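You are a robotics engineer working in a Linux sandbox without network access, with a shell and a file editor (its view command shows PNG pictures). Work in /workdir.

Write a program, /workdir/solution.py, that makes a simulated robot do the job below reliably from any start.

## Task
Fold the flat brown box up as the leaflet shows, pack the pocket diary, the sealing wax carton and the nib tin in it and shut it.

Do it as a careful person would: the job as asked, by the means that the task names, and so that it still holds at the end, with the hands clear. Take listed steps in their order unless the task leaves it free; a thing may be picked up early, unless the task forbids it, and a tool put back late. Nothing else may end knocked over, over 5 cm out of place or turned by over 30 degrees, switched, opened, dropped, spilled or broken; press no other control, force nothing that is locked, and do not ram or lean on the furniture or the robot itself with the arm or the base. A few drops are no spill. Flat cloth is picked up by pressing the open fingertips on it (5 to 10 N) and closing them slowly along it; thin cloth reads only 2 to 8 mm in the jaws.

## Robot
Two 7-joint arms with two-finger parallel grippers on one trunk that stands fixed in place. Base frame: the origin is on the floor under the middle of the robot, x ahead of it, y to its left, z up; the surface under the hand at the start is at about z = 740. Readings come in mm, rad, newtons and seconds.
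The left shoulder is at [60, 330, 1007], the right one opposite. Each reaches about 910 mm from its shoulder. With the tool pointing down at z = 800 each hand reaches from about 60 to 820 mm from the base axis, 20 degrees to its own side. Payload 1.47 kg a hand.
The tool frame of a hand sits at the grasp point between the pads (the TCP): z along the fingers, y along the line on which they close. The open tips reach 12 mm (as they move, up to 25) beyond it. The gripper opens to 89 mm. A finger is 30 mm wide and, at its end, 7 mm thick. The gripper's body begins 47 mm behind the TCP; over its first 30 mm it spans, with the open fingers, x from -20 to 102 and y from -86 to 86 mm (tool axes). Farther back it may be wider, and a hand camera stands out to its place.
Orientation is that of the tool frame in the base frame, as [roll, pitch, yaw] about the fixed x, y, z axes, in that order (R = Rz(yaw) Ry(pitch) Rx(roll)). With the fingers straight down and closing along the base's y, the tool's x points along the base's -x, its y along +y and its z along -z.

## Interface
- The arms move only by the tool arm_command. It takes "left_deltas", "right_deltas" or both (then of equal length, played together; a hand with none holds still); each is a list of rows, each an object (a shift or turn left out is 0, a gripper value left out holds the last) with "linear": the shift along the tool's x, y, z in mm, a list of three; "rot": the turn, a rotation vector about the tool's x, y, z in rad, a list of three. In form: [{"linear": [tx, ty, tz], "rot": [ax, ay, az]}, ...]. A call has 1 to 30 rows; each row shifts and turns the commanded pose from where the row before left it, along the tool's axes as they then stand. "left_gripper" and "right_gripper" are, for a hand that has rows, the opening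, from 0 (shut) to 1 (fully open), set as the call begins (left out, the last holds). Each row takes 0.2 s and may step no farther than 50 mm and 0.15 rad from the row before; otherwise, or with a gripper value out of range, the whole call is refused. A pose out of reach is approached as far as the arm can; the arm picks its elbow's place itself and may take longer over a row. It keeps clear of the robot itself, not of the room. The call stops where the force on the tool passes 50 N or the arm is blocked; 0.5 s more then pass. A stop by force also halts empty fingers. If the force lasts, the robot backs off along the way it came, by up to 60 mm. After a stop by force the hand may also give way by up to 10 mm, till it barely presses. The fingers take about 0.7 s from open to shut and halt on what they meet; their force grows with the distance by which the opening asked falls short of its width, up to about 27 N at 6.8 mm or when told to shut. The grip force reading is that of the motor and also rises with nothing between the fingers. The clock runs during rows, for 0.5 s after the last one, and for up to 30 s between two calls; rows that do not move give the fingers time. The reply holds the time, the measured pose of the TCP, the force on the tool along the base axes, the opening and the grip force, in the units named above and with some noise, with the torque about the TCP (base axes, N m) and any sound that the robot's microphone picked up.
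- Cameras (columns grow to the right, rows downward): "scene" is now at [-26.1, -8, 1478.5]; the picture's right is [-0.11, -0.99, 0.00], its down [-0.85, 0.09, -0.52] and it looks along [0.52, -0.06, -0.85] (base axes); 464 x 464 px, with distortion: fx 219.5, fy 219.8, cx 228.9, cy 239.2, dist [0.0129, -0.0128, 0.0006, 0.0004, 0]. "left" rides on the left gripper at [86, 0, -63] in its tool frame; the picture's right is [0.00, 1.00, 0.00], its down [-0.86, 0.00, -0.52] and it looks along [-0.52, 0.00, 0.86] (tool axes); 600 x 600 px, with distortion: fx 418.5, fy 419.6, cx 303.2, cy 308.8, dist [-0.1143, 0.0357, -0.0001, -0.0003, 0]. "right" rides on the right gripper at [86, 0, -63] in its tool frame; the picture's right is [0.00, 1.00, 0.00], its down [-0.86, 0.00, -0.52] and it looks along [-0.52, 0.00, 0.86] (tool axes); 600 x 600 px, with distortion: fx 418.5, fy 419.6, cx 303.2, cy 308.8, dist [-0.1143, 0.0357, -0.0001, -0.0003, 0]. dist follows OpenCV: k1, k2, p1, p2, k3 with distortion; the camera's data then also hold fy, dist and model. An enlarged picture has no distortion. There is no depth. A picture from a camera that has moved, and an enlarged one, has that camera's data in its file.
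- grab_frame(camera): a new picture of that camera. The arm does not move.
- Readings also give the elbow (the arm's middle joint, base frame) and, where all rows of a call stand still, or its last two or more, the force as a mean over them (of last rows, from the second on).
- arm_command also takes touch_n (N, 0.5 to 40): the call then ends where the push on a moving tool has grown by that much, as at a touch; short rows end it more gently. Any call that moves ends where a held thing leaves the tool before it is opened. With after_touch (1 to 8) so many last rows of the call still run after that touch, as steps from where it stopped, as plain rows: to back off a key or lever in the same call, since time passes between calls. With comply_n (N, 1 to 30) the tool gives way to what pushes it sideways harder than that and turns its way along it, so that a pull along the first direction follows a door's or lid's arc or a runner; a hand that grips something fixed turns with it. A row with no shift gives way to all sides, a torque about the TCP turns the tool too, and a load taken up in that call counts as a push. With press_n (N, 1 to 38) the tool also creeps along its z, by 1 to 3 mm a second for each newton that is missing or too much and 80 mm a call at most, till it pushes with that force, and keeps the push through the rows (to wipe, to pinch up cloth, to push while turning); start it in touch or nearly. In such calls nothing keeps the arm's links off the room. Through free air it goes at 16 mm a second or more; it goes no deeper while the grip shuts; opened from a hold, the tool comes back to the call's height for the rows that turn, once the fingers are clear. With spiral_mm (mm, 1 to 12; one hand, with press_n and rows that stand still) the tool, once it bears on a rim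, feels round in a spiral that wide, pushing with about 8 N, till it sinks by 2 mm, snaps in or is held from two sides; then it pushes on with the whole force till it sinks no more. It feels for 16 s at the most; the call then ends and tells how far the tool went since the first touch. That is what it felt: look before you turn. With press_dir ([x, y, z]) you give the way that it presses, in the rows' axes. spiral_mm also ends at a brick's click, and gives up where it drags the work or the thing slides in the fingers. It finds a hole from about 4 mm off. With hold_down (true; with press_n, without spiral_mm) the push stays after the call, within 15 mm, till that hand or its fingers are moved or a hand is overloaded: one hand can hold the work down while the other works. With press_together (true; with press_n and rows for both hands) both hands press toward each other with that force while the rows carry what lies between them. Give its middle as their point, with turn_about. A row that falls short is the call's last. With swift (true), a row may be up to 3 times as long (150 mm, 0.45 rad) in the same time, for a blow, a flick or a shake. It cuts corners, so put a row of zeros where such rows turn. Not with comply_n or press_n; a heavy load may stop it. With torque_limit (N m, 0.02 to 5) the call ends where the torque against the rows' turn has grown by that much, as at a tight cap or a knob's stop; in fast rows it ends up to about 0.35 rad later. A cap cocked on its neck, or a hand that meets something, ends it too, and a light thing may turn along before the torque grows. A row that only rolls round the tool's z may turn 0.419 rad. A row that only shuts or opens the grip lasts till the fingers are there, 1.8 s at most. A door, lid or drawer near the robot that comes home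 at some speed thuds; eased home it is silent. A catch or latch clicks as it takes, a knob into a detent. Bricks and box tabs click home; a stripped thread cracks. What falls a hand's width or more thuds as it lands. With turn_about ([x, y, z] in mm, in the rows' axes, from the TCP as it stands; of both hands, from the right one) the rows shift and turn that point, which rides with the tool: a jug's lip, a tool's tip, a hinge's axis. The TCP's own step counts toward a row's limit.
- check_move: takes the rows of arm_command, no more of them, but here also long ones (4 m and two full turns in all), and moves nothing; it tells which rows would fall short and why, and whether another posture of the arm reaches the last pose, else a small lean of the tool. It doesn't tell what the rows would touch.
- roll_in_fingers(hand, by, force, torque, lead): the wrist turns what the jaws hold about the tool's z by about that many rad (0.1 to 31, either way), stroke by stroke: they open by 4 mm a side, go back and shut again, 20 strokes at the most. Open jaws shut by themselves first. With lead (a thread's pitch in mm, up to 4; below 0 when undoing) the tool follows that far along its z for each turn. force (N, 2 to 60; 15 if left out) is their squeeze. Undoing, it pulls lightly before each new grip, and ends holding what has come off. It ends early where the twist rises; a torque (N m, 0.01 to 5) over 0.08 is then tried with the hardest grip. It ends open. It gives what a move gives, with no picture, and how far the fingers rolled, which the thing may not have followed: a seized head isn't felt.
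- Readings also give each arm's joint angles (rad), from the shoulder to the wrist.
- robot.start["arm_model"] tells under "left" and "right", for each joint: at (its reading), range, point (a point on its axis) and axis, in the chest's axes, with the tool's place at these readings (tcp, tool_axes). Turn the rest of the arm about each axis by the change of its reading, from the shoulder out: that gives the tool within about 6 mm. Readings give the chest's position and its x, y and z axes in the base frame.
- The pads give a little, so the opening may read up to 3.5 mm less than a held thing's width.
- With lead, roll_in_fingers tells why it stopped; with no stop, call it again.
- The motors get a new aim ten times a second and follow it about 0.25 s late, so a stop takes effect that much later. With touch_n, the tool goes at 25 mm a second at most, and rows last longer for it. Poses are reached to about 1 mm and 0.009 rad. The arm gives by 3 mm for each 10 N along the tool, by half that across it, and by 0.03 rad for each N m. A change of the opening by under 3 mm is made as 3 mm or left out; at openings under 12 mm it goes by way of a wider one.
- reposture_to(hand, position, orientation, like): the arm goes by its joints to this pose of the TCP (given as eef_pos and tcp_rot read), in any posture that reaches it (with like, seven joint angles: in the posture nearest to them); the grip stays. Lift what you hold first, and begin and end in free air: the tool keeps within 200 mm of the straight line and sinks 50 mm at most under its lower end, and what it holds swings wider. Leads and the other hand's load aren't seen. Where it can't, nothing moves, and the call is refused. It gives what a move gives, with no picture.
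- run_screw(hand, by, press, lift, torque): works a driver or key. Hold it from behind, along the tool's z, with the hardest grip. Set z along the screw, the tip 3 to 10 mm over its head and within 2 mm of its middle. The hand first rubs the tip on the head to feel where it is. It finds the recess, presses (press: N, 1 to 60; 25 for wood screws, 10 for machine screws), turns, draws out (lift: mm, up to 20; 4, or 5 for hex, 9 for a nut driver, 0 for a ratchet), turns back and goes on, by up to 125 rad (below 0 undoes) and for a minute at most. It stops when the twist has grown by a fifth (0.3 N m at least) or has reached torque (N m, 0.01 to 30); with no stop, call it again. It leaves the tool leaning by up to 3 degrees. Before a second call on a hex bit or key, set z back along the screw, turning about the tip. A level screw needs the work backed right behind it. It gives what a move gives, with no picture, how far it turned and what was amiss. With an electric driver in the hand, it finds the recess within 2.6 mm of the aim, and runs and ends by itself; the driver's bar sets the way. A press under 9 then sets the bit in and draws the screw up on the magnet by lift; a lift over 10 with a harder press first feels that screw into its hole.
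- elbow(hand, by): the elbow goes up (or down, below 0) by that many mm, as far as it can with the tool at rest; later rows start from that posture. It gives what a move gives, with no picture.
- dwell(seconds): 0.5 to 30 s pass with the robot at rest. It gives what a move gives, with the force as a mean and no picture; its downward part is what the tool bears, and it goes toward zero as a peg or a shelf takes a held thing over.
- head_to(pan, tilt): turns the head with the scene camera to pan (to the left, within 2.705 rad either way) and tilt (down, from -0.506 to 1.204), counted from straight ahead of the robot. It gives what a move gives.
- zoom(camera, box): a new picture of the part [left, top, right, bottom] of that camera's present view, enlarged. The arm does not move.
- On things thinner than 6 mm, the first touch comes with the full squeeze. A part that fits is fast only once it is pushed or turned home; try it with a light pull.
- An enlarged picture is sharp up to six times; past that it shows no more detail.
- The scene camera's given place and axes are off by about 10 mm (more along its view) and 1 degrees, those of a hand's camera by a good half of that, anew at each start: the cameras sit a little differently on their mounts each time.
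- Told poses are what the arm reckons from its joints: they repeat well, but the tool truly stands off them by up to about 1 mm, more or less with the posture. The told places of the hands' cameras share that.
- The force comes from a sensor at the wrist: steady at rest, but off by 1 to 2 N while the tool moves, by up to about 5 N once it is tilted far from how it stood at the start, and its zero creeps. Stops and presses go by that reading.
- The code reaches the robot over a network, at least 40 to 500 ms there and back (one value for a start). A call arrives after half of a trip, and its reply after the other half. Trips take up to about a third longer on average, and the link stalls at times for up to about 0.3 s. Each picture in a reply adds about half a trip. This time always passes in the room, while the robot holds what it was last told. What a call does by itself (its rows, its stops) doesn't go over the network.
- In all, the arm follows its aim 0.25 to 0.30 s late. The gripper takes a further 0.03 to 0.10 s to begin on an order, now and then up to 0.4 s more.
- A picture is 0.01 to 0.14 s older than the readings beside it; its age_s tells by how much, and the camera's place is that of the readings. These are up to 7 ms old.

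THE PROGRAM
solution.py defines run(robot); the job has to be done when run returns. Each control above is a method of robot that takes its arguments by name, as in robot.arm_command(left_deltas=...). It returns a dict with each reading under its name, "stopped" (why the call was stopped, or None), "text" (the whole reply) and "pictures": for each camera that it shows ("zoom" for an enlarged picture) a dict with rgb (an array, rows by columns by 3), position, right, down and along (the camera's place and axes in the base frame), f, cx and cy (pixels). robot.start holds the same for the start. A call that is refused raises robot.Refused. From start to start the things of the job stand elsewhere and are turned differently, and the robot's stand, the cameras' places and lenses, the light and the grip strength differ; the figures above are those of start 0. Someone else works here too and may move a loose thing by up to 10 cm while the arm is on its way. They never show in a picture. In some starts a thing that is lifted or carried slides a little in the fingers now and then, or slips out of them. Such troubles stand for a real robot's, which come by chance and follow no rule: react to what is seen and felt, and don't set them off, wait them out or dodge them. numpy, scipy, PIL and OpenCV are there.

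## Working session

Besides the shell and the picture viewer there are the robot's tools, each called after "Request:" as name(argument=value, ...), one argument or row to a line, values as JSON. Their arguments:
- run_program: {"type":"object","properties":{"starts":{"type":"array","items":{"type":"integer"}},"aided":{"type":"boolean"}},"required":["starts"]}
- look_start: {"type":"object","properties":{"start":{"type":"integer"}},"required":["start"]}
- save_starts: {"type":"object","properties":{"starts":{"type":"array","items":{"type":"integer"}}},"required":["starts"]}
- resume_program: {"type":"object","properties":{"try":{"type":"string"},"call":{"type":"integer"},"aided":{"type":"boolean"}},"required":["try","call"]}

Start 0 reads:
t: 0.0
left_eef_pos: [478.4, 237.3, 975.2]
left_tcp_rot: [-3.141, 0.0, 3.142]
left_wrist_force: [0.0, 0.0, 0.0]
left_moment: [0.0, 0.0, 0.0]
left_width: 88.8
left_gripper_force: 0.2
left_joint angles: [1.587, -0.473, -1.203, 2.147, -0.471, 1.216, -2.543]
left_elbow: [111.0, 446.0, 1275.9]
right_eef_pos: [424.0, -184.0, 1051.4]
right_tcp_rot: [3.141, 0.0, -3.142]
right_wrist_force: [0.0, 0.0, 0.0]
right_moment: [0.0, 0.0, 0.0]
right_width: 88.8
right_gripper_force: 0.0
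right_joint angles: [1.445, -0.497, -0.852, 2.084, -0.372, 1.412, -2.423]
right_elbow: [84.9, -444.1, 1281.1]
chest position: [0.0, 0.0, 1007.1]
chest axes: [[1.0, -0.0004, 0.0], [0.0004, 1.0, 0.0], [0.0, 0.0, 1.0]]
head pan, tilt: [-0.106, 1.021]
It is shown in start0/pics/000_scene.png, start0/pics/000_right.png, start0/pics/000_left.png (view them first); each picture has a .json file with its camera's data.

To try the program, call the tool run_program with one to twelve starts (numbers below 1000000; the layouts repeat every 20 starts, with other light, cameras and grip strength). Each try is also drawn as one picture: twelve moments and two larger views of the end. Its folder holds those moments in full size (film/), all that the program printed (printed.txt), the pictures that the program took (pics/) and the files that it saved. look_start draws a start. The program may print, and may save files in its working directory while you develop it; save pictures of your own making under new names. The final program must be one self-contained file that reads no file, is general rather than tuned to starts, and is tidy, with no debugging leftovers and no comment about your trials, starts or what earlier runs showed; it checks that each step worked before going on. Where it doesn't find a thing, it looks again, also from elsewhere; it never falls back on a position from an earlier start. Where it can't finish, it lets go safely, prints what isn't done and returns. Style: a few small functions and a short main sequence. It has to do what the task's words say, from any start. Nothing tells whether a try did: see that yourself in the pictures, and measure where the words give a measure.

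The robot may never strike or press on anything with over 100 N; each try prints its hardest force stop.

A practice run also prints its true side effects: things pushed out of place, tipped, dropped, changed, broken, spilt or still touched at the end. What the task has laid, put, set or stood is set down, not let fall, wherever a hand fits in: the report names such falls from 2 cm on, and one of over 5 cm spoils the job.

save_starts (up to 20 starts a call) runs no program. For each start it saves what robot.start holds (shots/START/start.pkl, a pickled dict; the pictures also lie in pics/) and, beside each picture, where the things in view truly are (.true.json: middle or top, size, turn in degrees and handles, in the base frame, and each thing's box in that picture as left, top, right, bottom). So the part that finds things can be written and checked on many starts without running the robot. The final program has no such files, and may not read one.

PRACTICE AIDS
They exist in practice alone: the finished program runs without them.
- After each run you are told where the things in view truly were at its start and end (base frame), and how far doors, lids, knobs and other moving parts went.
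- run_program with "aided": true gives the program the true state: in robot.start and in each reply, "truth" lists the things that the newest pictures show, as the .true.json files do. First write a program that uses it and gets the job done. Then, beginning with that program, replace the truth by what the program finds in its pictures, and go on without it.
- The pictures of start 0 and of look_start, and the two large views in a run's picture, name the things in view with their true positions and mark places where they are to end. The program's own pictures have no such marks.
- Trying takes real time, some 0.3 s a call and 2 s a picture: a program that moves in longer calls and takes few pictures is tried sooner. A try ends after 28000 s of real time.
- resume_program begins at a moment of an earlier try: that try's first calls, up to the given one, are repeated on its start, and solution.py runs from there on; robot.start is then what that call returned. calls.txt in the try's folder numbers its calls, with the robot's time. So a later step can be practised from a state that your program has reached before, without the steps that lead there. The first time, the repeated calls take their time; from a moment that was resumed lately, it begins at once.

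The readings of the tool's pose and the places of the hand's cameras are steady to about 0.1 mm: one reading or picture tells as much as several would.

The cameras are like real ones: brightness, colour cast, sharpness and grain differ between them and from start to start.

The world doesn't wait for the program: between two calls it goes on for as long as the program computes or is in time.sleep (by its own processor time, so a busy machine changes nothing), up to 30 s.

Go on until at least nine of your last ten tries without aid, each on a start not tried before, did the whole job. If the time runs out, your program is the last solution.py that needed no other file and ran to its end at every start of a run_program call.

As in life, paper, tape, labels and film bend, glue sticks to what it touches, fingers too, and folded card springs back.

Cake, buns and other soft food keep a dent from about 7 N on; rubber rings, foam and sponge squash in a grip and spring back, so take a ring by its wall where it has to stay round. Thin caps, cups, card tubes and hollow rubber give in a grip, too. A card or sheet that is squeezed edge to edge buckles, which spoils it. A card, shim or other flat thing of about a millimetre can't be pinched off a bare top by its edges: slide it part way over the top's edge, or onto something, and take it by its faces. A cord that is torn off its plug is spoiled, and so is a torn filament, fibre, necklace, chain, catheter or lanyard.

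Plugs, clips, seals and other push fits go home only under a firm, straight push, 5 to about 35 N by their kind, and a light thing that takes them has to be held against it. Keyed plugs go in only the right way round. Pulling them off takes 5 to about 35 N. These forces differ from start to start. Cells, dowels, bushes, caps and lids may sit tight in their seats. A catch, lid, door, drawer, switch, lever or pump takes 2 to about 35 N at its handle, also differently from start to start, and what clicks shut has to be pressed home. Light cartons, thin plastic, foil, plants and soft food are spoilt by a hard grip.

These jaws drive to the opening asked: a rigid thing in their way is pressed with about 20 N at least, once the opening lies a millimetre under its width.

```bash
cd /workdir; ls -laR . | head -50; cat start0/pics/*.json
```

```text
.:
total 16
drwxr-xr-x  4 agent agent 4096 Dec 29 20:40 .
drwxr-xr-x 22 root  root  4096 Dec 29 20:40 ..
drwxr-xr-x  2 agent agent 4096 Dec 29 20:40 pics
drwxr-xr-x  3 agent agent 4096 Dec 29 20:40 start0

./pics:
total 8
drwxr-xr-x 2 agent agent 4096 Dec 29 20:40 .
drwxr-xr-x 4 agent agent 4096 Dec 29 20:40 ..

./start0:
total 12
drwxr-xr-x 3 agent agent 4096 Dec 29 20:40 .
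drwxr-xr-x 4 agent agent 4096 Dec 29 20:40 ..
drwxr-xr-x 2 agent agent 4096 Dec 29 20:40 pics

./start0/pics:
total 1284
drwxr-xr-x 2 agent agent   4096 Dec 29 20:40 .
drwxr-xr-x 3 agent agent   4096 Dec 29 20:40 ..
-rw-r--r-- 1 agent agent    273 Jan  1  1970 000_left.json
-rw-r--r-- 1 agent agent 452308 Jan  1  1970 000_left.png
-rw-r--r-- 1 agent agent    270 Jan  1  1970 000_right.json
-rw-r--r-- 1 agent agent 463242 Jan  1  1970 000_right.png
-rw-r--r-- 1 agent agent    274 Jan  1  1970 000_scene.json
-rw-r--r-- 1 agent agent 371170 Jan  1  1970 000_scene.png
{"position": [392.9, 237.3, 1038.8], "right": [0.002, 1.0, 0.0008], "down": [0.8546, -0.0022, 0.5192], "along": [0.5192, -0.0004, -0.8546], "f": 418.5, "cx": 303.2, "cy": 308.8, "fy": 419.6, "dist": [-0.1143, 0.0357, -0.0001, -0.0003, 0], "model": "radial", "age_s": 0.023}{"position": [337.7, -183.1, 1114.9], "right": [0.0004, 1.0, 0.0008], "down": [0.8542, -0.0009, 0.52], "along": [0.52, 0.0005, -0.8542], "f": 418.5, "cx": 303.2, "cy": 308.8, "fy": 419.6, "dist": [-0.1143, 0.0357, -0.0001, -0.0003, 0], "model": "radial", "age_s": 0.029}{"position": [-26.1, -8.0, 1478.5], "right": [-0.1062, -0.9943, 0.0], "down": [-0.8474, 0.0905, -0.5232], "along": [0.5202, -0.0556, -0.8522], "f": 219.5, "cx": 228.9, "cy": 239.2, "fy": 219.8, "dist": [0.0129, -0.0128, 0.0006, 0.0004, 0], "model": "radial", "age_s": 0.047}
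```

View /workdir/start0/pics/000_scene.png

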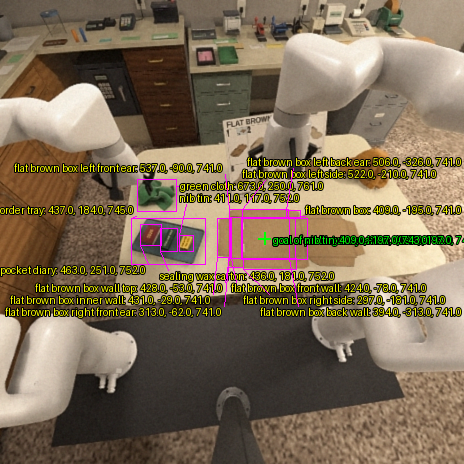

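View /workdir/start0/pics/000_right.png

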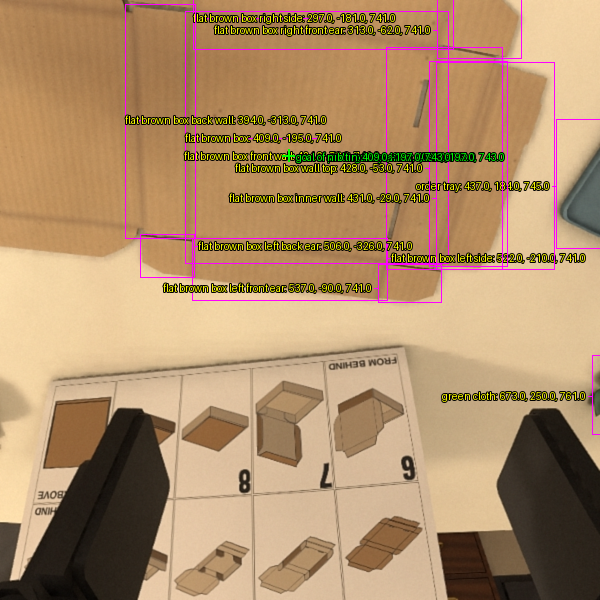

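View /workdir/start0/pics/000_left.png

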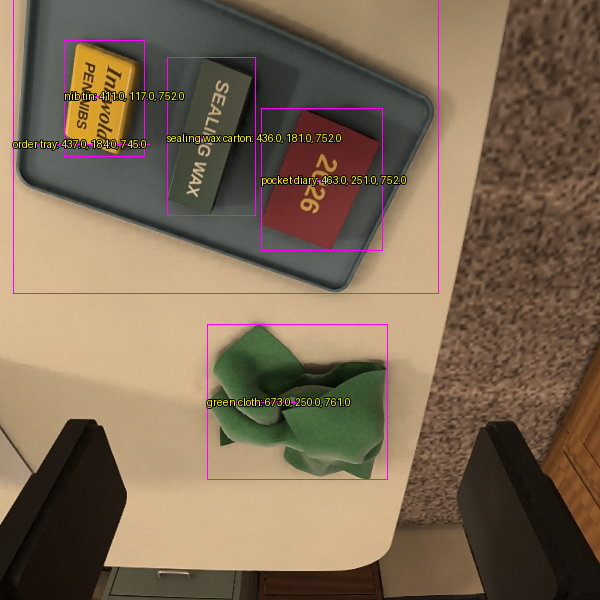

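Request:
save_starts(
  starts=[0,1,2,3,4,5,6,7,8,9,10,11,12,13,14,15,16,17,18,19],
)

```text
shots/0: start.pkl, pics/000_scene.true.json, pics/000_right.true.json, pics/000_left.true.json
shots/1: start.pkl, pics/000_scene.true.json, pics/000_right.true.json, pics/000_left.true.json
shots/2: start.pkl, pics/000_scene.true.json, pics/000_right.true.json, pics/000_left.true.json
shots/3: start.pkl, pics/000_scene.true.json, pics/000_right.true.json, pics/000_left.true.json
shots/4: start.pkl, pics/000_scene.true.json, pics/000_right.true.json, pics/000_left.true.json
shots/5: start.pkl, pics/000_scene.true.json, pics/000_right.true.json, pics/000_left.true.json
shots/6: start.pkl, pics/000_scene.true.json, pics/000_right.true.json, pics/000_left.true.json
shots/7: start.pkl, pics/000_scene.true.json, pics/000_right.true.json, pics/000_left.true.json
shots/8: start.pkl, pics/000_scene.true.json, pics/000_right.true.json, pics/000_left.true.json
shots/9: start.pkl, pics/000_scene.true.json, pics/000_right.true.json, pics/000_left.true.json
shots/10: start.pkl, pics/000_scene.true.json, pics/000_right.true.json, pics/000_left.true.json
shots/11: start.pkl, pics/000_scene.true.json, pics/000_right.true.json, pics/000_left.true.json
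shots/12: start.pkl, pics/000_scene.true.json, pics/000_right.true.json, pics/000_left.true.json
shots/13: start.pkl, pics/000_scene.true.json, pics/000_right.true.json, pics/000_left.true.json
shots/14: start.pkl, pics/000_scene.true.json, pics/000_right.true.json, pics/000_left.true.json
shots/15: start.pkl, pics/000_scene.true.json, pics/000_right.true.json, pics/000_left.true.json
shots/16: start.pkl, pics/000_scene.true.json, pics/000_right.true.json, pics/000_left.true.json
shots/17: start.pkl, pics/000_scene.true.json, pics/000_right.true.json, pics/000_left.true.json
shots/18: start.pkl, pics/000_scene.true.json, pics/000_right.true.json, pics/000_left.true.json
shots/19: start.pkl, pics/000_scene.true.json, pics/000_right.true.json, pics/000_left.true.json
```

```bash
cd /workdir; ls -R shots | head -40; cat shots/0/pics/*scene.true.json; nproc; free -g; python3 -V; pip list 2>/dev/null
```

```text
shots:
0
1
10
11
12
13
14
15
16
17
18
19
2
3
4
5
6
7
8
9

shots/0:
pics
start.pkl

shots/0/pics:
000_left.json
000_left.png
000_left.true.json
000_right.json
000_right.png
000_right.true.json
000_scene.json
000_scene.png
000_scene.true.json

shots/1:
pics
start.pkl
{"time_s": 0.0, "things": [{"name": "flat brown box", "centre": [409.0, -195.0, 741.0], "size": [183.0, 193.0, 3.0], "yaw": 173.0, "tilt": 0, "foot_top_z": [740.0, 743.0], "box": [241, 217, 295, 259]}, {"name": "pocket diary", "centre": [463.0, 251.0, 752.0], "size": [78.0, 52.0, 17.0], "yaw": -21.0, "tilt": 0, "foot_top_z": [744.0, 761.0], "box": [140, 224, 161, 245]}, {"name": "flat brown box inside", "top": [409.0, -197.0, 743.0], "size": [156.0, 156.0], "yaw": 173.0}, {"name": "sealing wax carton", "centre": [436.0, 181.0, 752.0], "size": [90.0, 30.0, 17.0], "yaw": -21.0, "tilt": 0, "foot_top_z": [744.0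, 761.0], "box": [160, 228, 177, 251]}, {"name": "nib tin", "centre": [411.0, 117.0, 752.0], "size": [56.0, 36.0, 17.0], "yaw": -21.0, "tilt": 0, "foot_top_z": [744.0, 761.0], "box": [179, 235, 193, 251]}, {"name": "order tray", "centre": [437.0, 184.0, 745.0], "size": [150.0, 250.0, 10.0], "yaw": -21.0, "tilt": 0, "foot_top_z": [740.0, 750.0], "box": [131, 218, 205, 264]}, {"name": "green cloth", "centre": [673.0, 250.0, 761.0], "corners": [[708.0, 166.0, 763.0], [767.0, 300.0, 744.0], [621.0, 315.0, 752.0], [581.0, 206.0, 743.0]], "top_z": 795.0, "own_corners": [[708.0, 166.0, 763.0], [581.0, 206.0, 743.0], [641.0, 226.0, 783.0], [766.0, 237.0, 741.0]], "lies_open": 0.3, "box": [137, 179, 176, 211]}, {"name": "flat brown box left side", "centre": [522.0, -210.0, 741.0], "moves": "turns", "axis": [-0.13, -0.99, 0.0], "pivot": [500.0, -207.0, 741.0], "now": 0.0, "shut_open": [90.0, 0.0], "box": [242, 209, 288, 218]}, {"name": "flat brown box front wall", "centre": [424.0, -78.0, 741.0], "moves": "turns", "axis": [0.99, -0.13, 0.0], "pivot": [422.0, -100.0, 741.0], "now": -0.0, "shut_open": [90.0, 0.0], "box": [231, 217, 242, 258]}, {"name": "flat brown box right side", "centre": [297.0, -181.0, 741.0], "moves": "turns", "axis": [0.13, 0.99, 0.0], "pivot": [319.0, -184.0, 741.0], "now": 0.0, "shut_open": [90.0, 0.0], "box": [243, 258, 296, 269]}, {"name": "flat brown box back wall", "centre": [394.0, -313.0, 741.0], "moves": "turns", "axis": [-0.99, 0.13, 0.0], "pivot": [397.0, -291.0, 741.0], "now": -0.0, "shut_open": [90.0, 0.0], "box": [289, 218, 307, 259]}, {"name": "flat brown box wall top", "centre": [428.0, -53.0, 741.0], "moves": "turns", "axis": [0.99, -0.13, 0.0], "pivot": [427.0, -57.0, 741.0], "now": 0.0, "shut_open": [90.0, 0.0], "box": [229, 218, 231, 257]},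 {"name": "flat brown box left front ear", "centre": [537.0, -90.0, 741.0], "handles": [[531.0, -69.0, 741.0]], "moves": "turns", "axis": [0.99, -0.13, 0.0], "pivot": [534.0, -117.0, 741.0], "now": -0.0, "shut_open": [90.0, 0.0], "box": [229, 209, 242, 217]}, {"name": "flat brown box inner wall", "centre": [431.0, -29.0, 741.0], "handles": [[432.0, -16.0, 741.0]], "moves": "turns", "axis": [0.99, -0.13, 0.0], "pivot": [428.0, -50.0, 741.0], "now": 0.0, "shut_open": [90.0, 0.0], "box": [217, 218, 230, 257]}, {"name": "flat brown box left back ear", "centre": [506.0, -326.0, 741.0], "handles": [[495.0, -343.0, 741.0]], "moves": "turns", "axis": [-0.99, 0.13, 0.0], "pivot": [510.0, -302.0, 741.0], "now": 0.0, "shut_open": [90.0, 0.0], "box": [286, 210, 300, 217]}, {"name": "flat brown box right front ear", "centre": [313.0, -62.0, 741.0], "handles": [[319.0, -41.0, 741.0]], "moves": "turns", "axis": [0.99, -0.13, 0.0], "pivot": [308.0, -88.0, 741.0], "now": -0.0, "shut_open": [90.0, 0.0], "box": [228, 258, 243, 267]}]}2
               total        used        free      shared  buff/cache   available
Mem:               3           0           3           0           0           3
Swap:              0           0           0
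Python 3.13.15
```

```bash
cd /workdir; cat > show_truth.py <<'E'
import json,sys,glob
for s in range(20):
    things={}
    for c in ['scene','left','right']:
        for t in json.load(open(f'shots/{s}/pics/000_{c}.true.json'))['things']:
            things[t['name']]=t
    print('== ',s)
    for n,t in things.items():
        if 'moves' in t: 
            if s<3: print('    ',n,{k:v for k,v in t.items() if k not in('name','box','moves')})
            continue
        print('  ',n,t.get('centre',t.get('top')),t.get('size'),t.get('yaw'))
E
python3 show_truth.py; python3 -c "
import pickle
d=pickle.load(open('shots/0/start.pkl','rb'))
for k,v in d.items():
    if k!='pictures': print(k,v)
for k,v in d['pictures'].items(): print(k,{a:b for a,b in v.items() if a!='rgb'})
import cv2,scipy,numpy;print(cv2.__version__,scipy.__version__,numpy.__version__)
"
```

```text
==  0
   flat brown box [409.0, -195.0, 741.0] [183.0, 193.0, 3.0] 173.0
   pocket diary [463.0, 251.0, 752.0] [78.0, 52.0, 17.0] -21.0
   flat brown box inside [409.0, -197.0, 743.0] [156.0, 156.0] 173.0
   sealing wax carton [436.0, 181.0, 752.0] [90.0, 30.0, 17.0] -21.0
   nib tin [411.0, 117.0, 752.0] [56.0, 36.0, 17.0] -21.0
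   order tray [437.0, 184.0, 745.0] [150.0, 250.0, 10.0] -21.0
   green cloth [673.0, 250.0, 761.0] None None
     flat brown box left side {'centre': [522.0, -210.0, 741.0], 'axis': [-0.13, -0.99, 0.0], 'pivot': [500.0, -207.0, 741.0], 'now': 0.0, 'shut_open': [90.0, 0.0]}
     flat brown box front wall {'centre': [424.0, -78.0, 741.0], 'axis': [0.99, -0.13, 0.0], 'pivot': [422.0, -100.0, 741.0], 'now': -0.0, 'shut_open': [90.0, 0.0]}
     flat brown box right side {'centre': [297.0, -181.0, 741.0], 'axis': [0.13, 0.99, 0.0], 'pivot': [319.0, -184.0, 741.0], 'now': 0.0, 'shut_open': [90.0, 0.0]}
     flat brown box back wall {'centre': [394.0, -313.0, 741.0], 'axis': [-0.99, 0.13, 0.0], 'pivot': [397.0, -291.0, 741.0], 'now': -0.0, 'shut_open': [90.0, 0.0]}
     flat brown box wall top {'centre': [428.0, -53.0, 741.0], 'axis': [0.99, -0.13, 0.0], 'pivot': [427.0, -57.0, 741.0], 'now': 0.0, 'shut_open': [90.0, 0.0]}
     flat brown box left front ear {'centre': [537.0, -90.0, 741.0], 'handles': [[531.0, -69.0, 741.0]], 'axis': [0.99, -0.13, 0.0], 'pivot': [534.0, -117.0, 741.0], 'now': -0.0, 'shut_open': [90.0, 0.0]}
     flat brown box inner wall {'centre': [431.0, -29.0, 741.0], 'handles': [[432.0, -16.0, 741.0]], 'axis': [0.99, -0.13, 0.0], 'pivot': [428.0, -50.0, 741.0], 'now': 0.0, 'shut_open': [90.0, 0.0]}
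     flat brown box left back ear {'centre': [506.0, -326.0, 741.0], 'handles': [[495.0, -343.0, 741.0]], 'axis': [-0.99, 0.13, 0.0], 'pivot': [510.0, -302.0, 741.0], 'now': 0.0, 'shut_open': [90.0, 0.0]}
     flat brown box right front ear {'centre': [313.0, -62.0, 741.0], 'handles': [[319.0, -41.0, 741.0]], 'axis': [0.99, -0.13, 0.0], 'pivot': [308.0, -88.0, 741.0], 'now': -0.0, 'shut_open': [90.0, 0.0]}
==  1
   flat brown box [455.0, -169.0, 741.0] [183.0, 193.0, 3.0] -174.0
   pocket diary [539.0, 317.0, 752.0] [78.0, 52.0, 17.0] -10.0
   flat brown box inside [455.0, -171.0, 743.0] [156.0, 156.0] -174.0
   sealing wax carton [526.0, 243.0, 752.0] [90.0, 30.0, 17.0] -10.0
   nib tin [513.0, 175.0, 752.0] [56.0, 36.0, 17.0] -10.0
     flat brown box right side {'centre': [343.0, -182.0, 741.0], 'axis': [-0.11, 0.99, 0.0], 'pivot': [364.0, -180.0, 741.0], 'now': 0.0, 'shut_open': [90.0, 0.0]}
     flat brown box front wall {'centre': [442.0, -52.0, 741.0], 'axis': [0.99, 0.11, 0.0], 'pivot': [445.0, -73.0, 741.0], 'now': -0.0, 'shut_open': [90.0, 0.0]}
     flat brown box back wall {'centre': [468.0, -287.0, 741.0], 'axis': [-0.99, -0.11, 0.0], 'pivot': [466.0, -265.0, 741.0], 'now': -0.0, 'shut_open': [90.0, 0.0]}
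     flat brown box left side {'centre': [568.0, -157.0, 741.0], 'axis': [0.11, -0.99, 0.0], 'pivot': [546.0, -159.0, 741.0], 'now': 0.0, 'shut_open': [90.0, 0.0]}
     flat brown box wall top {'centre': [439.0, -27.0, 741.0], 'axis': [0.99, 0.11, 0.0], 'pivot': [440.0, -31.0, 741.0], 'now': 0.0, 'shut_open': [90.0, 0.0]}
     flat brown box right front ear {'centre': [330.0, -62.0, 741.0], 'handles': [[332.0, -41.0, 741.0]], 'axis': [0.99, 0.11, 0.0], 'pivot': [332.0, -89.0, 741.0], 'now': -0.0, 'shut_open': [90.0, 0.0]}
     flat brown box right back ear {'centre': [356.0, -299.0, 741.0], 'handles': [[362.0, -316.0, 741.0]], 'axis': [-0.99, -0.11, 0.0], 'pivot': [352.0, -275.0, 741.0], 'now': 0.0, 'shut_open': [90.0, 0.0]}
   order tray [526.0, 246.0, 745.0] [150.0, 250.0, 10.0] -10.0
     flat brown box inner wall {'centre': [437.0, -3.0, 741.0], 'handles': [[435.0, 10.0, 741.0]], 'axis': [0.99, 0.11, 0.0], 'pivot': [439.0, -24.0, 741.0], 'now': 0.0, 'shut_open': [90.0, 0.0]}
     flat brown box left front ear {'centre': [554.0, -37.0, 741.0], 'handles': [[543.0, -18.0, 741.0]], 'axis': [0.99, 0.11, 0.0], 'pivot': [558.0, -64.0, 741.0], 'now': -0.0, 'shut_open': [90.0, 0.0]}
     flat brown box left back ear {'centre': [580.0, -274.0, 741.0], 'handles': [[574.0, -293.0, 741.0]], 'axis': [-0.99, -0.11, 0.0], 'pivot': [579.0, -250.0, 741.0], 'now': 0.0, 'shut_open': [90.0, 0.0]}
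==  2
   flat brown box [596.0, -212.0, 741.0] [183.0, 193.0, 3.0] 148.0
   pocket diary [644.0, 119.0, 752.0] [78.0, 52.0, 17.0] -116.0
   flat brown box inside [595.0, -213.0, 743.0] [156.0, 156.0] 148.0
   sealing wax carton [576.0, 152.0, 752.0] [90.0, 30.0, 17.0] -116.0
   nib tin [514.0, 182.0, 752.0] [56.0, 36.0, 17.0] -116.0
     flat brown box right back ear {'centre': [438.0, -253.0, 741.0], 'handles': [[432.0, -271.0, 741.0]], 'axis': [-0.85, 0.52, 0.0], 'pivot': [450.0, -232.0, 741.0], 'now': 0.0, 'shut_open': [90.0, 0.0]}
     flat brown box right lid wing {'centre': [385.0, -357.0, 741.0], 'handles': [[372.0, -360.0, 741.0]], 'axis': [0.52, 0.85, 0.0], 'pivot': [401.0, -363.0, 741.0], 'now': 0.0, 'shut_open': [90.0, 0.0]}
     flat brown box right side {'centre': [500.0, -153.0, 741.0], 'axis': [0.52, 0.85, 0.0], 'pivot': [518.0, -164.0, 741.0], 'now': 0.0, 'shut_open': [90.0, 0.0]}
     flat brown box back wall {'centre': [534.0, -313.0, 741.0], 'axis': [-0.85, 0.52, 0.0], 'pivot': [546.0, -294.0, 741.0], 'now': -0.0, 'shut_open': [90.0, 0.0]}
     flat brown box lid {'centre': [475.0, -409.0, 741.0], 'axis': [-0.85, 0.52, 0.0], 'pivot': [523.0, -331.0, 741.0], 'now': 0.0, 'shut_open': [90.0, 0.0]}
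     flat brown box right front ear {'centre': [563.0, -50.0, 741.0], 'handles': [[577.0, -35.0, 741.0]], 'axis': [0.85, -0.52, 0.0], 'pivot': [548.0, -73.0, 741.0], 'now': -0.0, 'shut_open': [90.0, 0.0]}
   order tray [579.0, 151.0, 745.0] [150.0, 250.0, 10.0] -116.0
     flat brown box left back ear {'centre': [631.0, -371.0, 741.0], 'handles': [[614.0, -382.0, 741.0]], 'axis': [-0.85, 0.52, 0.0], 'pivot': [644.0, -351.0, 741.0], 'now': 0.0, 'shut_open': [90.0, 0.0]}
     flat brown box lid flap {'centre': [418.0, -501.0, 741.0], 'handles': [[413.0, -510.0, 741.0]], 'axis': [-0.85, 0.52, 0.0], 'pivot': [427.0, -487.0, 741.0], 'now': 0.0, 'shut_open': [90.0, 0.0]}
     flat brown box left lid wing {'centre': [562.0, -466.0, 741.0], 'handles': [[566.0, -479.0, 741.0]], 'axis': [-0.52, -0.85, 0.0], 'pivot': [549.0, -455.0, 741.0], 'now': 0.0, 'shut_open': [90.0, 0.0]}
     flat brown box front wall {'centre': [658.0, -111.0, 741.0], 'axis': [0.85, -0.52, 0.0], 'pivot': [647.0, -130.0, 741.0], 'now': -0.0, 'shut_open': [90.0, 0.0]}
==  3
   flat brown box [510.0, -171.0, 741.0] [183.0, 193.0, 3.0] 169.0
   pocket diary [501.0, 263.0, 752.0] [78.0, 52.0, 17.0] 14.0
   flat brown box inside [510.0, -173.0, 743.0] [156.0, 156.0] 169.0
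   sealing wax carton [520.0, 191.0, 752.0] [90.0, 30.0, 17.0] 14.0
   nib tin [537.0, 124.0, 752.0] [56.0, 36.0, 17.0] 14.0
==  4
   flat brown box [446.0, -184.0, 741.0] [183.0, 193.0, 3.0] 167.0
   pocket diary [428.0, 164.0, 752.0] [78.0, 52.0, 17.0] 158.0
   flat brown box inside [446.0, -186.0, 743.0] [156.0, 156.0] 167.0
   sealing wax carton [456.0, 234.0, 752.0] [90.0, 30.0, 17.0] 158.0
   nib tin [482.0, 298.0, 752.0] [56.0, 36.0, 17.0] 158.0
   order tray [455.0, 231.0, 745.0] [150.0, 250.0, 10.0] 158.0
   green cloth [673.0, 300.0, 761.0] None None
==  5
   flat brown box [506.0, -189.0, 741.0] [183.0, 193.0, 3.0] -175.0
   pocket diary [370.0, 107.0, 752.0] [78.0, 52.0, 17.0] -179.0
   flat brown box inside [506.0, -190.0, 743.0] [156.0, 156.0] -175.0
   sealing wax carton [369.0, 182.0, 752.0] [90.0, 30.0, 17.0] -179.0
   nib tin [368.0, 251.0, 752.0] [56.0, 36.0, 17.0] -179.0
   order tray [369.0, 179.0, 745.0] [150.0, 250.0, 10.0] -179.0
   green cloth [723.0, 250.0, 761.0] None None
==  6
   flat brown box [427.0, -91.0, 741.0] [183.0, 193.0, 3.0] 172.0
   pocket diary [363.0, 265.0, 752.0] [78.0, 52.0, 17.0] 140.0
   flat brown box inside [426.0, -93.0, 743.0] [156.0, 156.0] 172.0
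   sealing wax carton [411.0, 323.0, 752.0] [90.0, 30.0, 17.0] 140.0
   nib tin [455.0, 376.0, 752.0] [56.0, 36.0, 17.0] 140.0
   order tray [409.0, 320.0, 745.0] [150.0, 250.0, 10.0] 140.0
==  7
   flat brown box [433.0, -216.0, 741.0] [183.0, 193.0, 3.0] 177.0
   pocket diary [421.0, 94.0, 752.0] [78.0, 52.0, 17.0] 164.0
   flat brown box inside [433.0, -217.0, 743.0] [156.0, 156.0] 177.0
   sealing wax carton [442.0, 166.0, 752.0] [90.0, 30.0, 17.0] 164.0
   nib tin [462.0, 232.0, 752.0] [56.0, 36.0, 17.0] 164.0
   order tray [442.0, 163.0, 745.0] [150.0, 250.0, 10.0] 164.0
   green cloth [673.0, 200.0, 761.0] None None
==  8
   flat brown box [434.0, -201.0, 741.0] [183.0, 193.0, 3.0] 176.0
   pocket diary [439.0, 224.0, 752.0] [78.0, 52.0, 17.0] -106.0
   flat brown box inside [434.0, -202.0, 743.0] [156.0, 156.0] 176.0
   sealing wax carton [367.0, 245.0, 752.0] [90.0, 30.0, 17.0] -106.0
   nib tin [301.0, 263.0, 752.0] [56.0, 36.0, 17.0] -106.0
   leaflet [749.0, -250.0, 873.0] [420.0, 193.0, 265.0] -88.0
   order tray [370.0, 244.0, 745.0] [150.0, 250.0, 10.0] -106.0
==  9
   flat brown box [412.0, -192.0, 741.0] [183.0, 193.0, 3.0] -175.0
   pocket diary [351.0, 161.0, 752.0] [78.0, 52.0, 17.0] 152.0
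   flat brown box inside [412.0, -193.0, 743.0] [156.0, 156.0] -175.0
   sealing wax carton [387.0, 227.0, 752.0] [90.0, 30.0, 17.0] 152.0
   nib tin [419.0, 287.0, 752.0] [56.0, 36.0, 17.0] 152.0
   order tray [385.0, 224.0, 745.0] [150.0, 250.0, 10.0] 152.0
   leaflet [742.0, -167.0, 873.0] [420.0, 193.0, 265.0] -106.0
==  10
   flat brown box [523.0, -108.0, 741.0] [183.0, 193.0, 3.0] 169.0
   pocket diary [615.0, 181.0, 752.0] [78.0, 52.0, 17.0] -88.0
   flat brown box inside [523.0, -109.0, 743.0] [156.0, 156.0] 169.0
   sealing wax carton [540.0, 179.0, 752.0] [90.0, 30.0, 17.0] -88.0
   nib tin [471.0, 176.0, 752.0] [56.0, 36.0, 17.0] -88.0
   order tray [543.0, 179.0, 745.0] [150.0, 250.0, 10.0] -88.0
==  11
   flat brown box [410.0, -162.0, 741.0] [183.0, 193.0, 3.0] -170.0
   pocket diary [428.0, 184.0, 752.0] [78.0, 52.0, 17.0] -142.0
   flat brown box inside [410.0, -164.0, 743.0] [156.0, 156.0] -170.0
   sealing wax carton [382.0, 243.0, 752.0] [90.0, 30.0, 17.0] -142.0
   nib tin [339.0, 297.0, 752.0] [56.0, 36.0, 17.0] -142.0
   order tray [384.0, 241.0, 745.0] [150.0, 250.0, 10.0] -142.0
   leaflet [688.0, -83.0, 873.0] [420.0, 193.0, 265.0] -83.0
==  12
   flat brown box [509.0, -94.0, 741.0] [183.0, 193.0, 3.0] -160.0
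   pocket diary [447.0, 205.0, 752.0] [78.0, 52.0, 17.0] 144.0
   flat brown box inside [509.0, -96.0, 743.0] [156.0, 156.0] -160.0
   sealing wax carton [491.0, 265.0, 752.0] [90.0, 30.0, 17.0] 144.0
   nib tin [532.0, 321.0, 752.0] [56.0, 36.0, 17.0] 144.0
   order tray [489.0, 263.0, 745.0] [150.0, 250.0, 10.0] 144.0
==  13
   flat brown box [429.0, -217.0, 741.0] [183.0, 193.0, 3.0] 166.0
   pocket diary [480.0, 200.0, 752.0] [78.0, 52.0, 17.0] -41.0
   flat brown box inside [429.0, -219.0, 743.0] [156.0, 156.0] 166.0
   sealing wax carton [430.0, 144.0, 752.0] [90.0, 30.0, 17.0] -41.0
   nib tin [385.0, 91.0, 752.0] [56.0, 36.0, 17.0] -41.0
   order tray [432.0, 146.0, 745.0] [150.0, 250.0, 10.0] -41.0
   green cloth [673.0, 200.0, 761.0] None None
==  14
   flat brown box [449.0, -158.0, 742.0] [183.0, 193.0, 3.0] 149.0
   pocket diary [268.0, 315.0, 752.0] [78.0, 52.0, 17.0] 90.0
   flat brown box inside [448.0, -159.0, 743.0] [156.0, 156.0] 149.0
   sealing wax carton [343.0, 315.0, 752.0] [90.0, 30.0, 17.0] 90.0
   nib tin [412.0, 315.0, 752.0] [56.0, 36.0, 17.0] 90.0
   order tray [340.0, 315.0, 745.0] [150.0, 250.0, 10.0] 90.0
   leaflet [724.0, -78.0, 873.0] [420.0, 193.0, 265.0] -87.0
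==  15
   flat brown box [504.0, -261.0, 741.0] [183.0, 193.0, 3.0] 176.0
   pocket diary [492.0, 244.0, 752.0] [78.0, 52.0, 17.0] -17.0
   flat brown box inside [504.0, -262.0, 743.0] [156.0, 156.0] 176.0
   sealing wax carton [471.0, 172.0, 752.0] [90.0, 30.0, 17.0] -17.0
   nib tin [451.0, 106.0, 752.0] [56.0, 36.0, 17.0] -17.0
   order tray [471.0, 175.0, 745.0] [150.0, 250.0, 10.0] -17.0
==  16
   flat brown box [413.0, -134.0, 741.0] [183.0, 193.0, 3.0] 156.0
   pocket diary [371.0, 321.0, 752.0] [78.0, 52.0, 17.0] 39.0
   flat brown box inside [413.0, -135.0, 743.0] [156.0, 156.0] 156.0
   sealing wax carton [418.0, 263.0, 752.0] [90.0, 30.0, 17.0] 39.0
   nib tin [461.0, 209.0, 752.0] [56.0, 36.0, 17.0] 39.0
   order tray [416.0, 265.0, 745.0] [150.0, 250.0, 10.0] 39.0
   green cloth [673.0, 300.0, 761.0] None None
==  17
   flat brown box [551.0, -149.0, 741.0] [183.0, 193.0, 3.0] 164.0
   pocket diary [405.0, 226.0, 752.0] [78.0, 52.0, 17.0] 72.0
   flat brown box inside [550.0, -150.0, 743.0] [156.0, 156.0] 164.0
   sealing wax carton [476.0, 203.0, 752.0] [90.0, 30.0, 17.0] 72.0
   nib tin [541.0, 181.0, 752.0] [56.0, 36.0, 17.0] 72.0
   order tray [473.0, 204.0, 745.0] [150.0, 250.0, 10.0] 72.0
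   green cloth [773.0, 300.0, 761.0] None None
==  18
   flat brown box [585.0, -264.0, 741.0] [183.0, 193.0, 3.0] -167.0
   pocket diary [515.0, 133.0, 752.0] [78.0, 52.0, 17.0] 140.0
   flat brown box inside [585.0, -266.0, 743.0] [156.0, 156.0] -167.0
   sealing wax carton [563.0, 190.0, 752.0] [90.0, 30.0, 17.0] 140.0
   nib tin [608.0, 243.0, 752.0] [56.0, 36.0, 17.0] 140.0
   order tray [561.0, 188.0, 745.0] [150.0, 250.0, 10.0] 140.0
==  19
   flat brown box [420.0, -126.0, 741.0] [183.0, 193.0, 3.0] 177.0
   pocket diary [342.0, 218.0, 752.0] [78.0, 52.0, 17.0] 92.0
   flat brown box inside [420.0, -128.0, 743.0] [156.0, 156.0] 177.0
   sealing wax carton [417.0, 220.0, 752.0] [90.0, 30.0, 17.0] 92.0
   nib tin [486.0, 222.0, 752.0] [56.0, 36.0, 17.0] 92.0
   order tray [414.0, 220.0, 745.0] [150.0, 250.0, 10.0] 92.0
stopped None
text t: 0.0
left_eef_pos: [478.4, 237.3, 975.2]
left_tcp_rot: [-3.141, 0.0, 3.142]
left_wrist_force: [0.0, 0.0, 0.0]
left_moment: [0.0, 0.0, 0.0]
left_width: 88.8
left_gripper_force: 0.2
left_joint angles: [1.587, -0.473, -1.203, 2.147, -0.471, 1.216, -2.543]
left_elbow: [111.0, 446.0, 1275.9]
right_eef_pos: [424.0, -184.0, 1051.4]
right_tcp_rot: [3.141, 0.0, -3.142]
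right_wrist_force: [0.0, 0.0, 0.0]
right_moment: [0.0, 0.0, 0.0]
right_width: 88.8
right_gripper_force: 0.0
right_joint angles: [1.445, -0.497, -0.852, 2.084, -0.372, 1.412, -2.423]
right_elbow: [84.9, -444.1, 1281.1]
chest position: [0.0, 0.0, 1007.1]
chest axes: [[1.0, -0.0004, 0.0], [0.0004, 1.0, 0.0], [0.0, 0.0, 1.0]]
head pan, tilt: [-0.106, 1.021]
t 0.0
left_eef_pos [478.4, 237.3, 975.2]
left_tcp_rot [-3.141, 0.0, 3.142]
left_wrist_force [0.0, 0.0, 0.0]
left_moment [0.0, 0.0, 0.0]
left_width 88.8
left_gripper_force 0.2
left_joint angles [1.587, -0.473, -1.203, 2.147, -0.471, 1.216, -2.543]
left_elbow [111.0, 446.0, 1275.9]
right_eef_pos [424.0, -184.0, 1051.4]
right_tcp_rot [3.141, 0.0, -3.142]
right_wrist_force [0.0, 0.0, 0.0]
right_moment [0.0, 0.0, 0.0]
right_width 88.8
right_gripper_force 0.0
right_joint angles [1.445, -0.497, -0.852, 2.084, -0.372, 1.412, -2.423]
right_elbow [84.9, -444.1, 1281.1]
chest position [0.0, 0.0, 1007.1]
chest axes [[1.0, -0.0004, 0.0], [0.0004, 1.0, 0.0], [0.0, 0.0, 1.0]]
head pan, tilt [-0.106, 1.021]
arm_model {'left': {'at': [1.58616, -0.47368, -1.20253, 2.14693, -0.47124, 1.21649, -2.54225], 'range': [[-3.05433, 3.05433], [-2.02458, 2.05949], [-3.05433, 3.05433], [-0.05236, 3.15905], [-3.05433, 3.05433], [-1.65806, 3.10669], [-3.05433, 3.05433]], 'point': [[60.0, 330.0, 0.0], [60.0, 330.0, 0.0], [62.1, 463.6, 260.7], [110.8, 446.1, 269.4], [415.6, 280.3, 215.2], [415.6, 280.3, 215.2], [478.3, 237.5, 118.2]], 'axis': [[0.0, 0.0, -1.0], [0.9999, -0.0153, 0.0], [-0.007, -0.456, -0.8899], [0.3727, 0.8246, -0.4255], [-0.7743, 0.5291, 0.3471], [0.5643, 0.8256, 0.0002], [0.0001, -0.0003, 1.0]], 'slides': [False, False, False, False, False, False, False], 'tcp': [478.3, 237.5, -31.6], 'tool_axes': [[-1.0, 0.0003, 0.0001], [0.0003, 1.0,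 0.0003], [-0.0001, 0.0003, -1.0]]}, 'right': {'at': [1.44531, -0.49742, -0.8512, 2.0848, -0.37228, 1.41145, -2.42252], 'range': [[-3.05433, 3.05433], [-2.02458, 2.05949], [-3.05433, 3.05433], [-0.05236, 3.15905], [-3.05433, 3.05433], [-1.65806, 3.10669], [-3.05433, 3.05433]], 'point': [[60.0, -330.0, 0.0], [60.0, -330.0, 0.0], [42.5, -468.7, 257.5], [85.5, -443.5, 274.0], [366.9, -234.1, 291.1], [366.9, -234.1, 291.1], [424.0, -183.9, 194.2]], 'axis': [[0.0, 0.0, 1.0], [-0.9921, 0.1251, 0.0], [-0.0597, -0.4734, 0.8788], [-0.5712, 0.7382, 0.3588], [0.7422, 0.6512, -0.1582], [-0.6596, 0.7516, -0.0004], [0.0007, 0.0, -1.0]], 'slides': [False, False, False, False, False, False, False], 'tcp': [424.1, -183.9, 44.4], 'tool_axes': [[-1.0, -0.0012, -0.0007], [-0.0012, 1.0, 0.0], [0.0007, 0.0, -1.0]]}}
scene {'position': array([ -26.1,   -8. , 1478.5]), 'right': array([-0.1062, -0.9943,  0.    ]), 'down': array([-0.8474,  0.0905, -0.5232]), 'along': array([ 0.5202, -0.0556, -0.8522]), 'f': 219.5, 'cx': 228.9, 'cy': 239.2, 'fy': 219.8, 'dist': array([ 0.0129, -0.0128,  0.0006,  0.0004,  0.    ]), 'model': 'radial', 'age_s': 0.047}
right {'position': array([ 337.7, -183.1, 1114.9]), 'right': array([4.e-04, 1.e+00, 8.e-04]), 'down': array([ 0.8542, -0.0009,  0.52  ]), 'along': array([ 5.200e-01,  5.000e-04, -8.542e-01]), 'f': 418.5, 'cx': 303.2, 'cy': 308.8, 'fy': 419.6, 'dist': array([-1.143e-01,  3.570e-02, -1.000e-04, -3.000e-04,  0.000e+00]), 'model': 'radial', 'age_s': 0.029}
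left {'position': array([ 392.9,  237.3, 1038.8]), 'right': array([2.e-03, 1.e+00, 8.e-04]), 'down': array([ 0.8546, -0.0022,  0.5192]), 'along': array([ 5.192e-01, -4.000e-04, -8.546e-01]), 'f': 418.5, 'cx': 303.2, 'cy': 308.8, 'fy': 419.6, 'dist': array([-1.143e-01,  3.570e-02, -1.000e-04, -3.000e-04,  0.000e+00]), 'model': 'radial', 'age_s': 0.023}
4.12.0 1.16.1 2.3.5
```

```bash
cd /workdir; python3 -c "
from PIL import Image
for k in range(2):
    im=Image.new('RGB',(464*4,464*3))
    for i in range(10):
        a=Image.open(f'shots/{k*10+i}/pics/000_scene.png'); im.paste(a,((i%4)*464,(i//4)*464))
    im.save(f'pics/scenes{k}.png')
"
```

```text
(no output)
```

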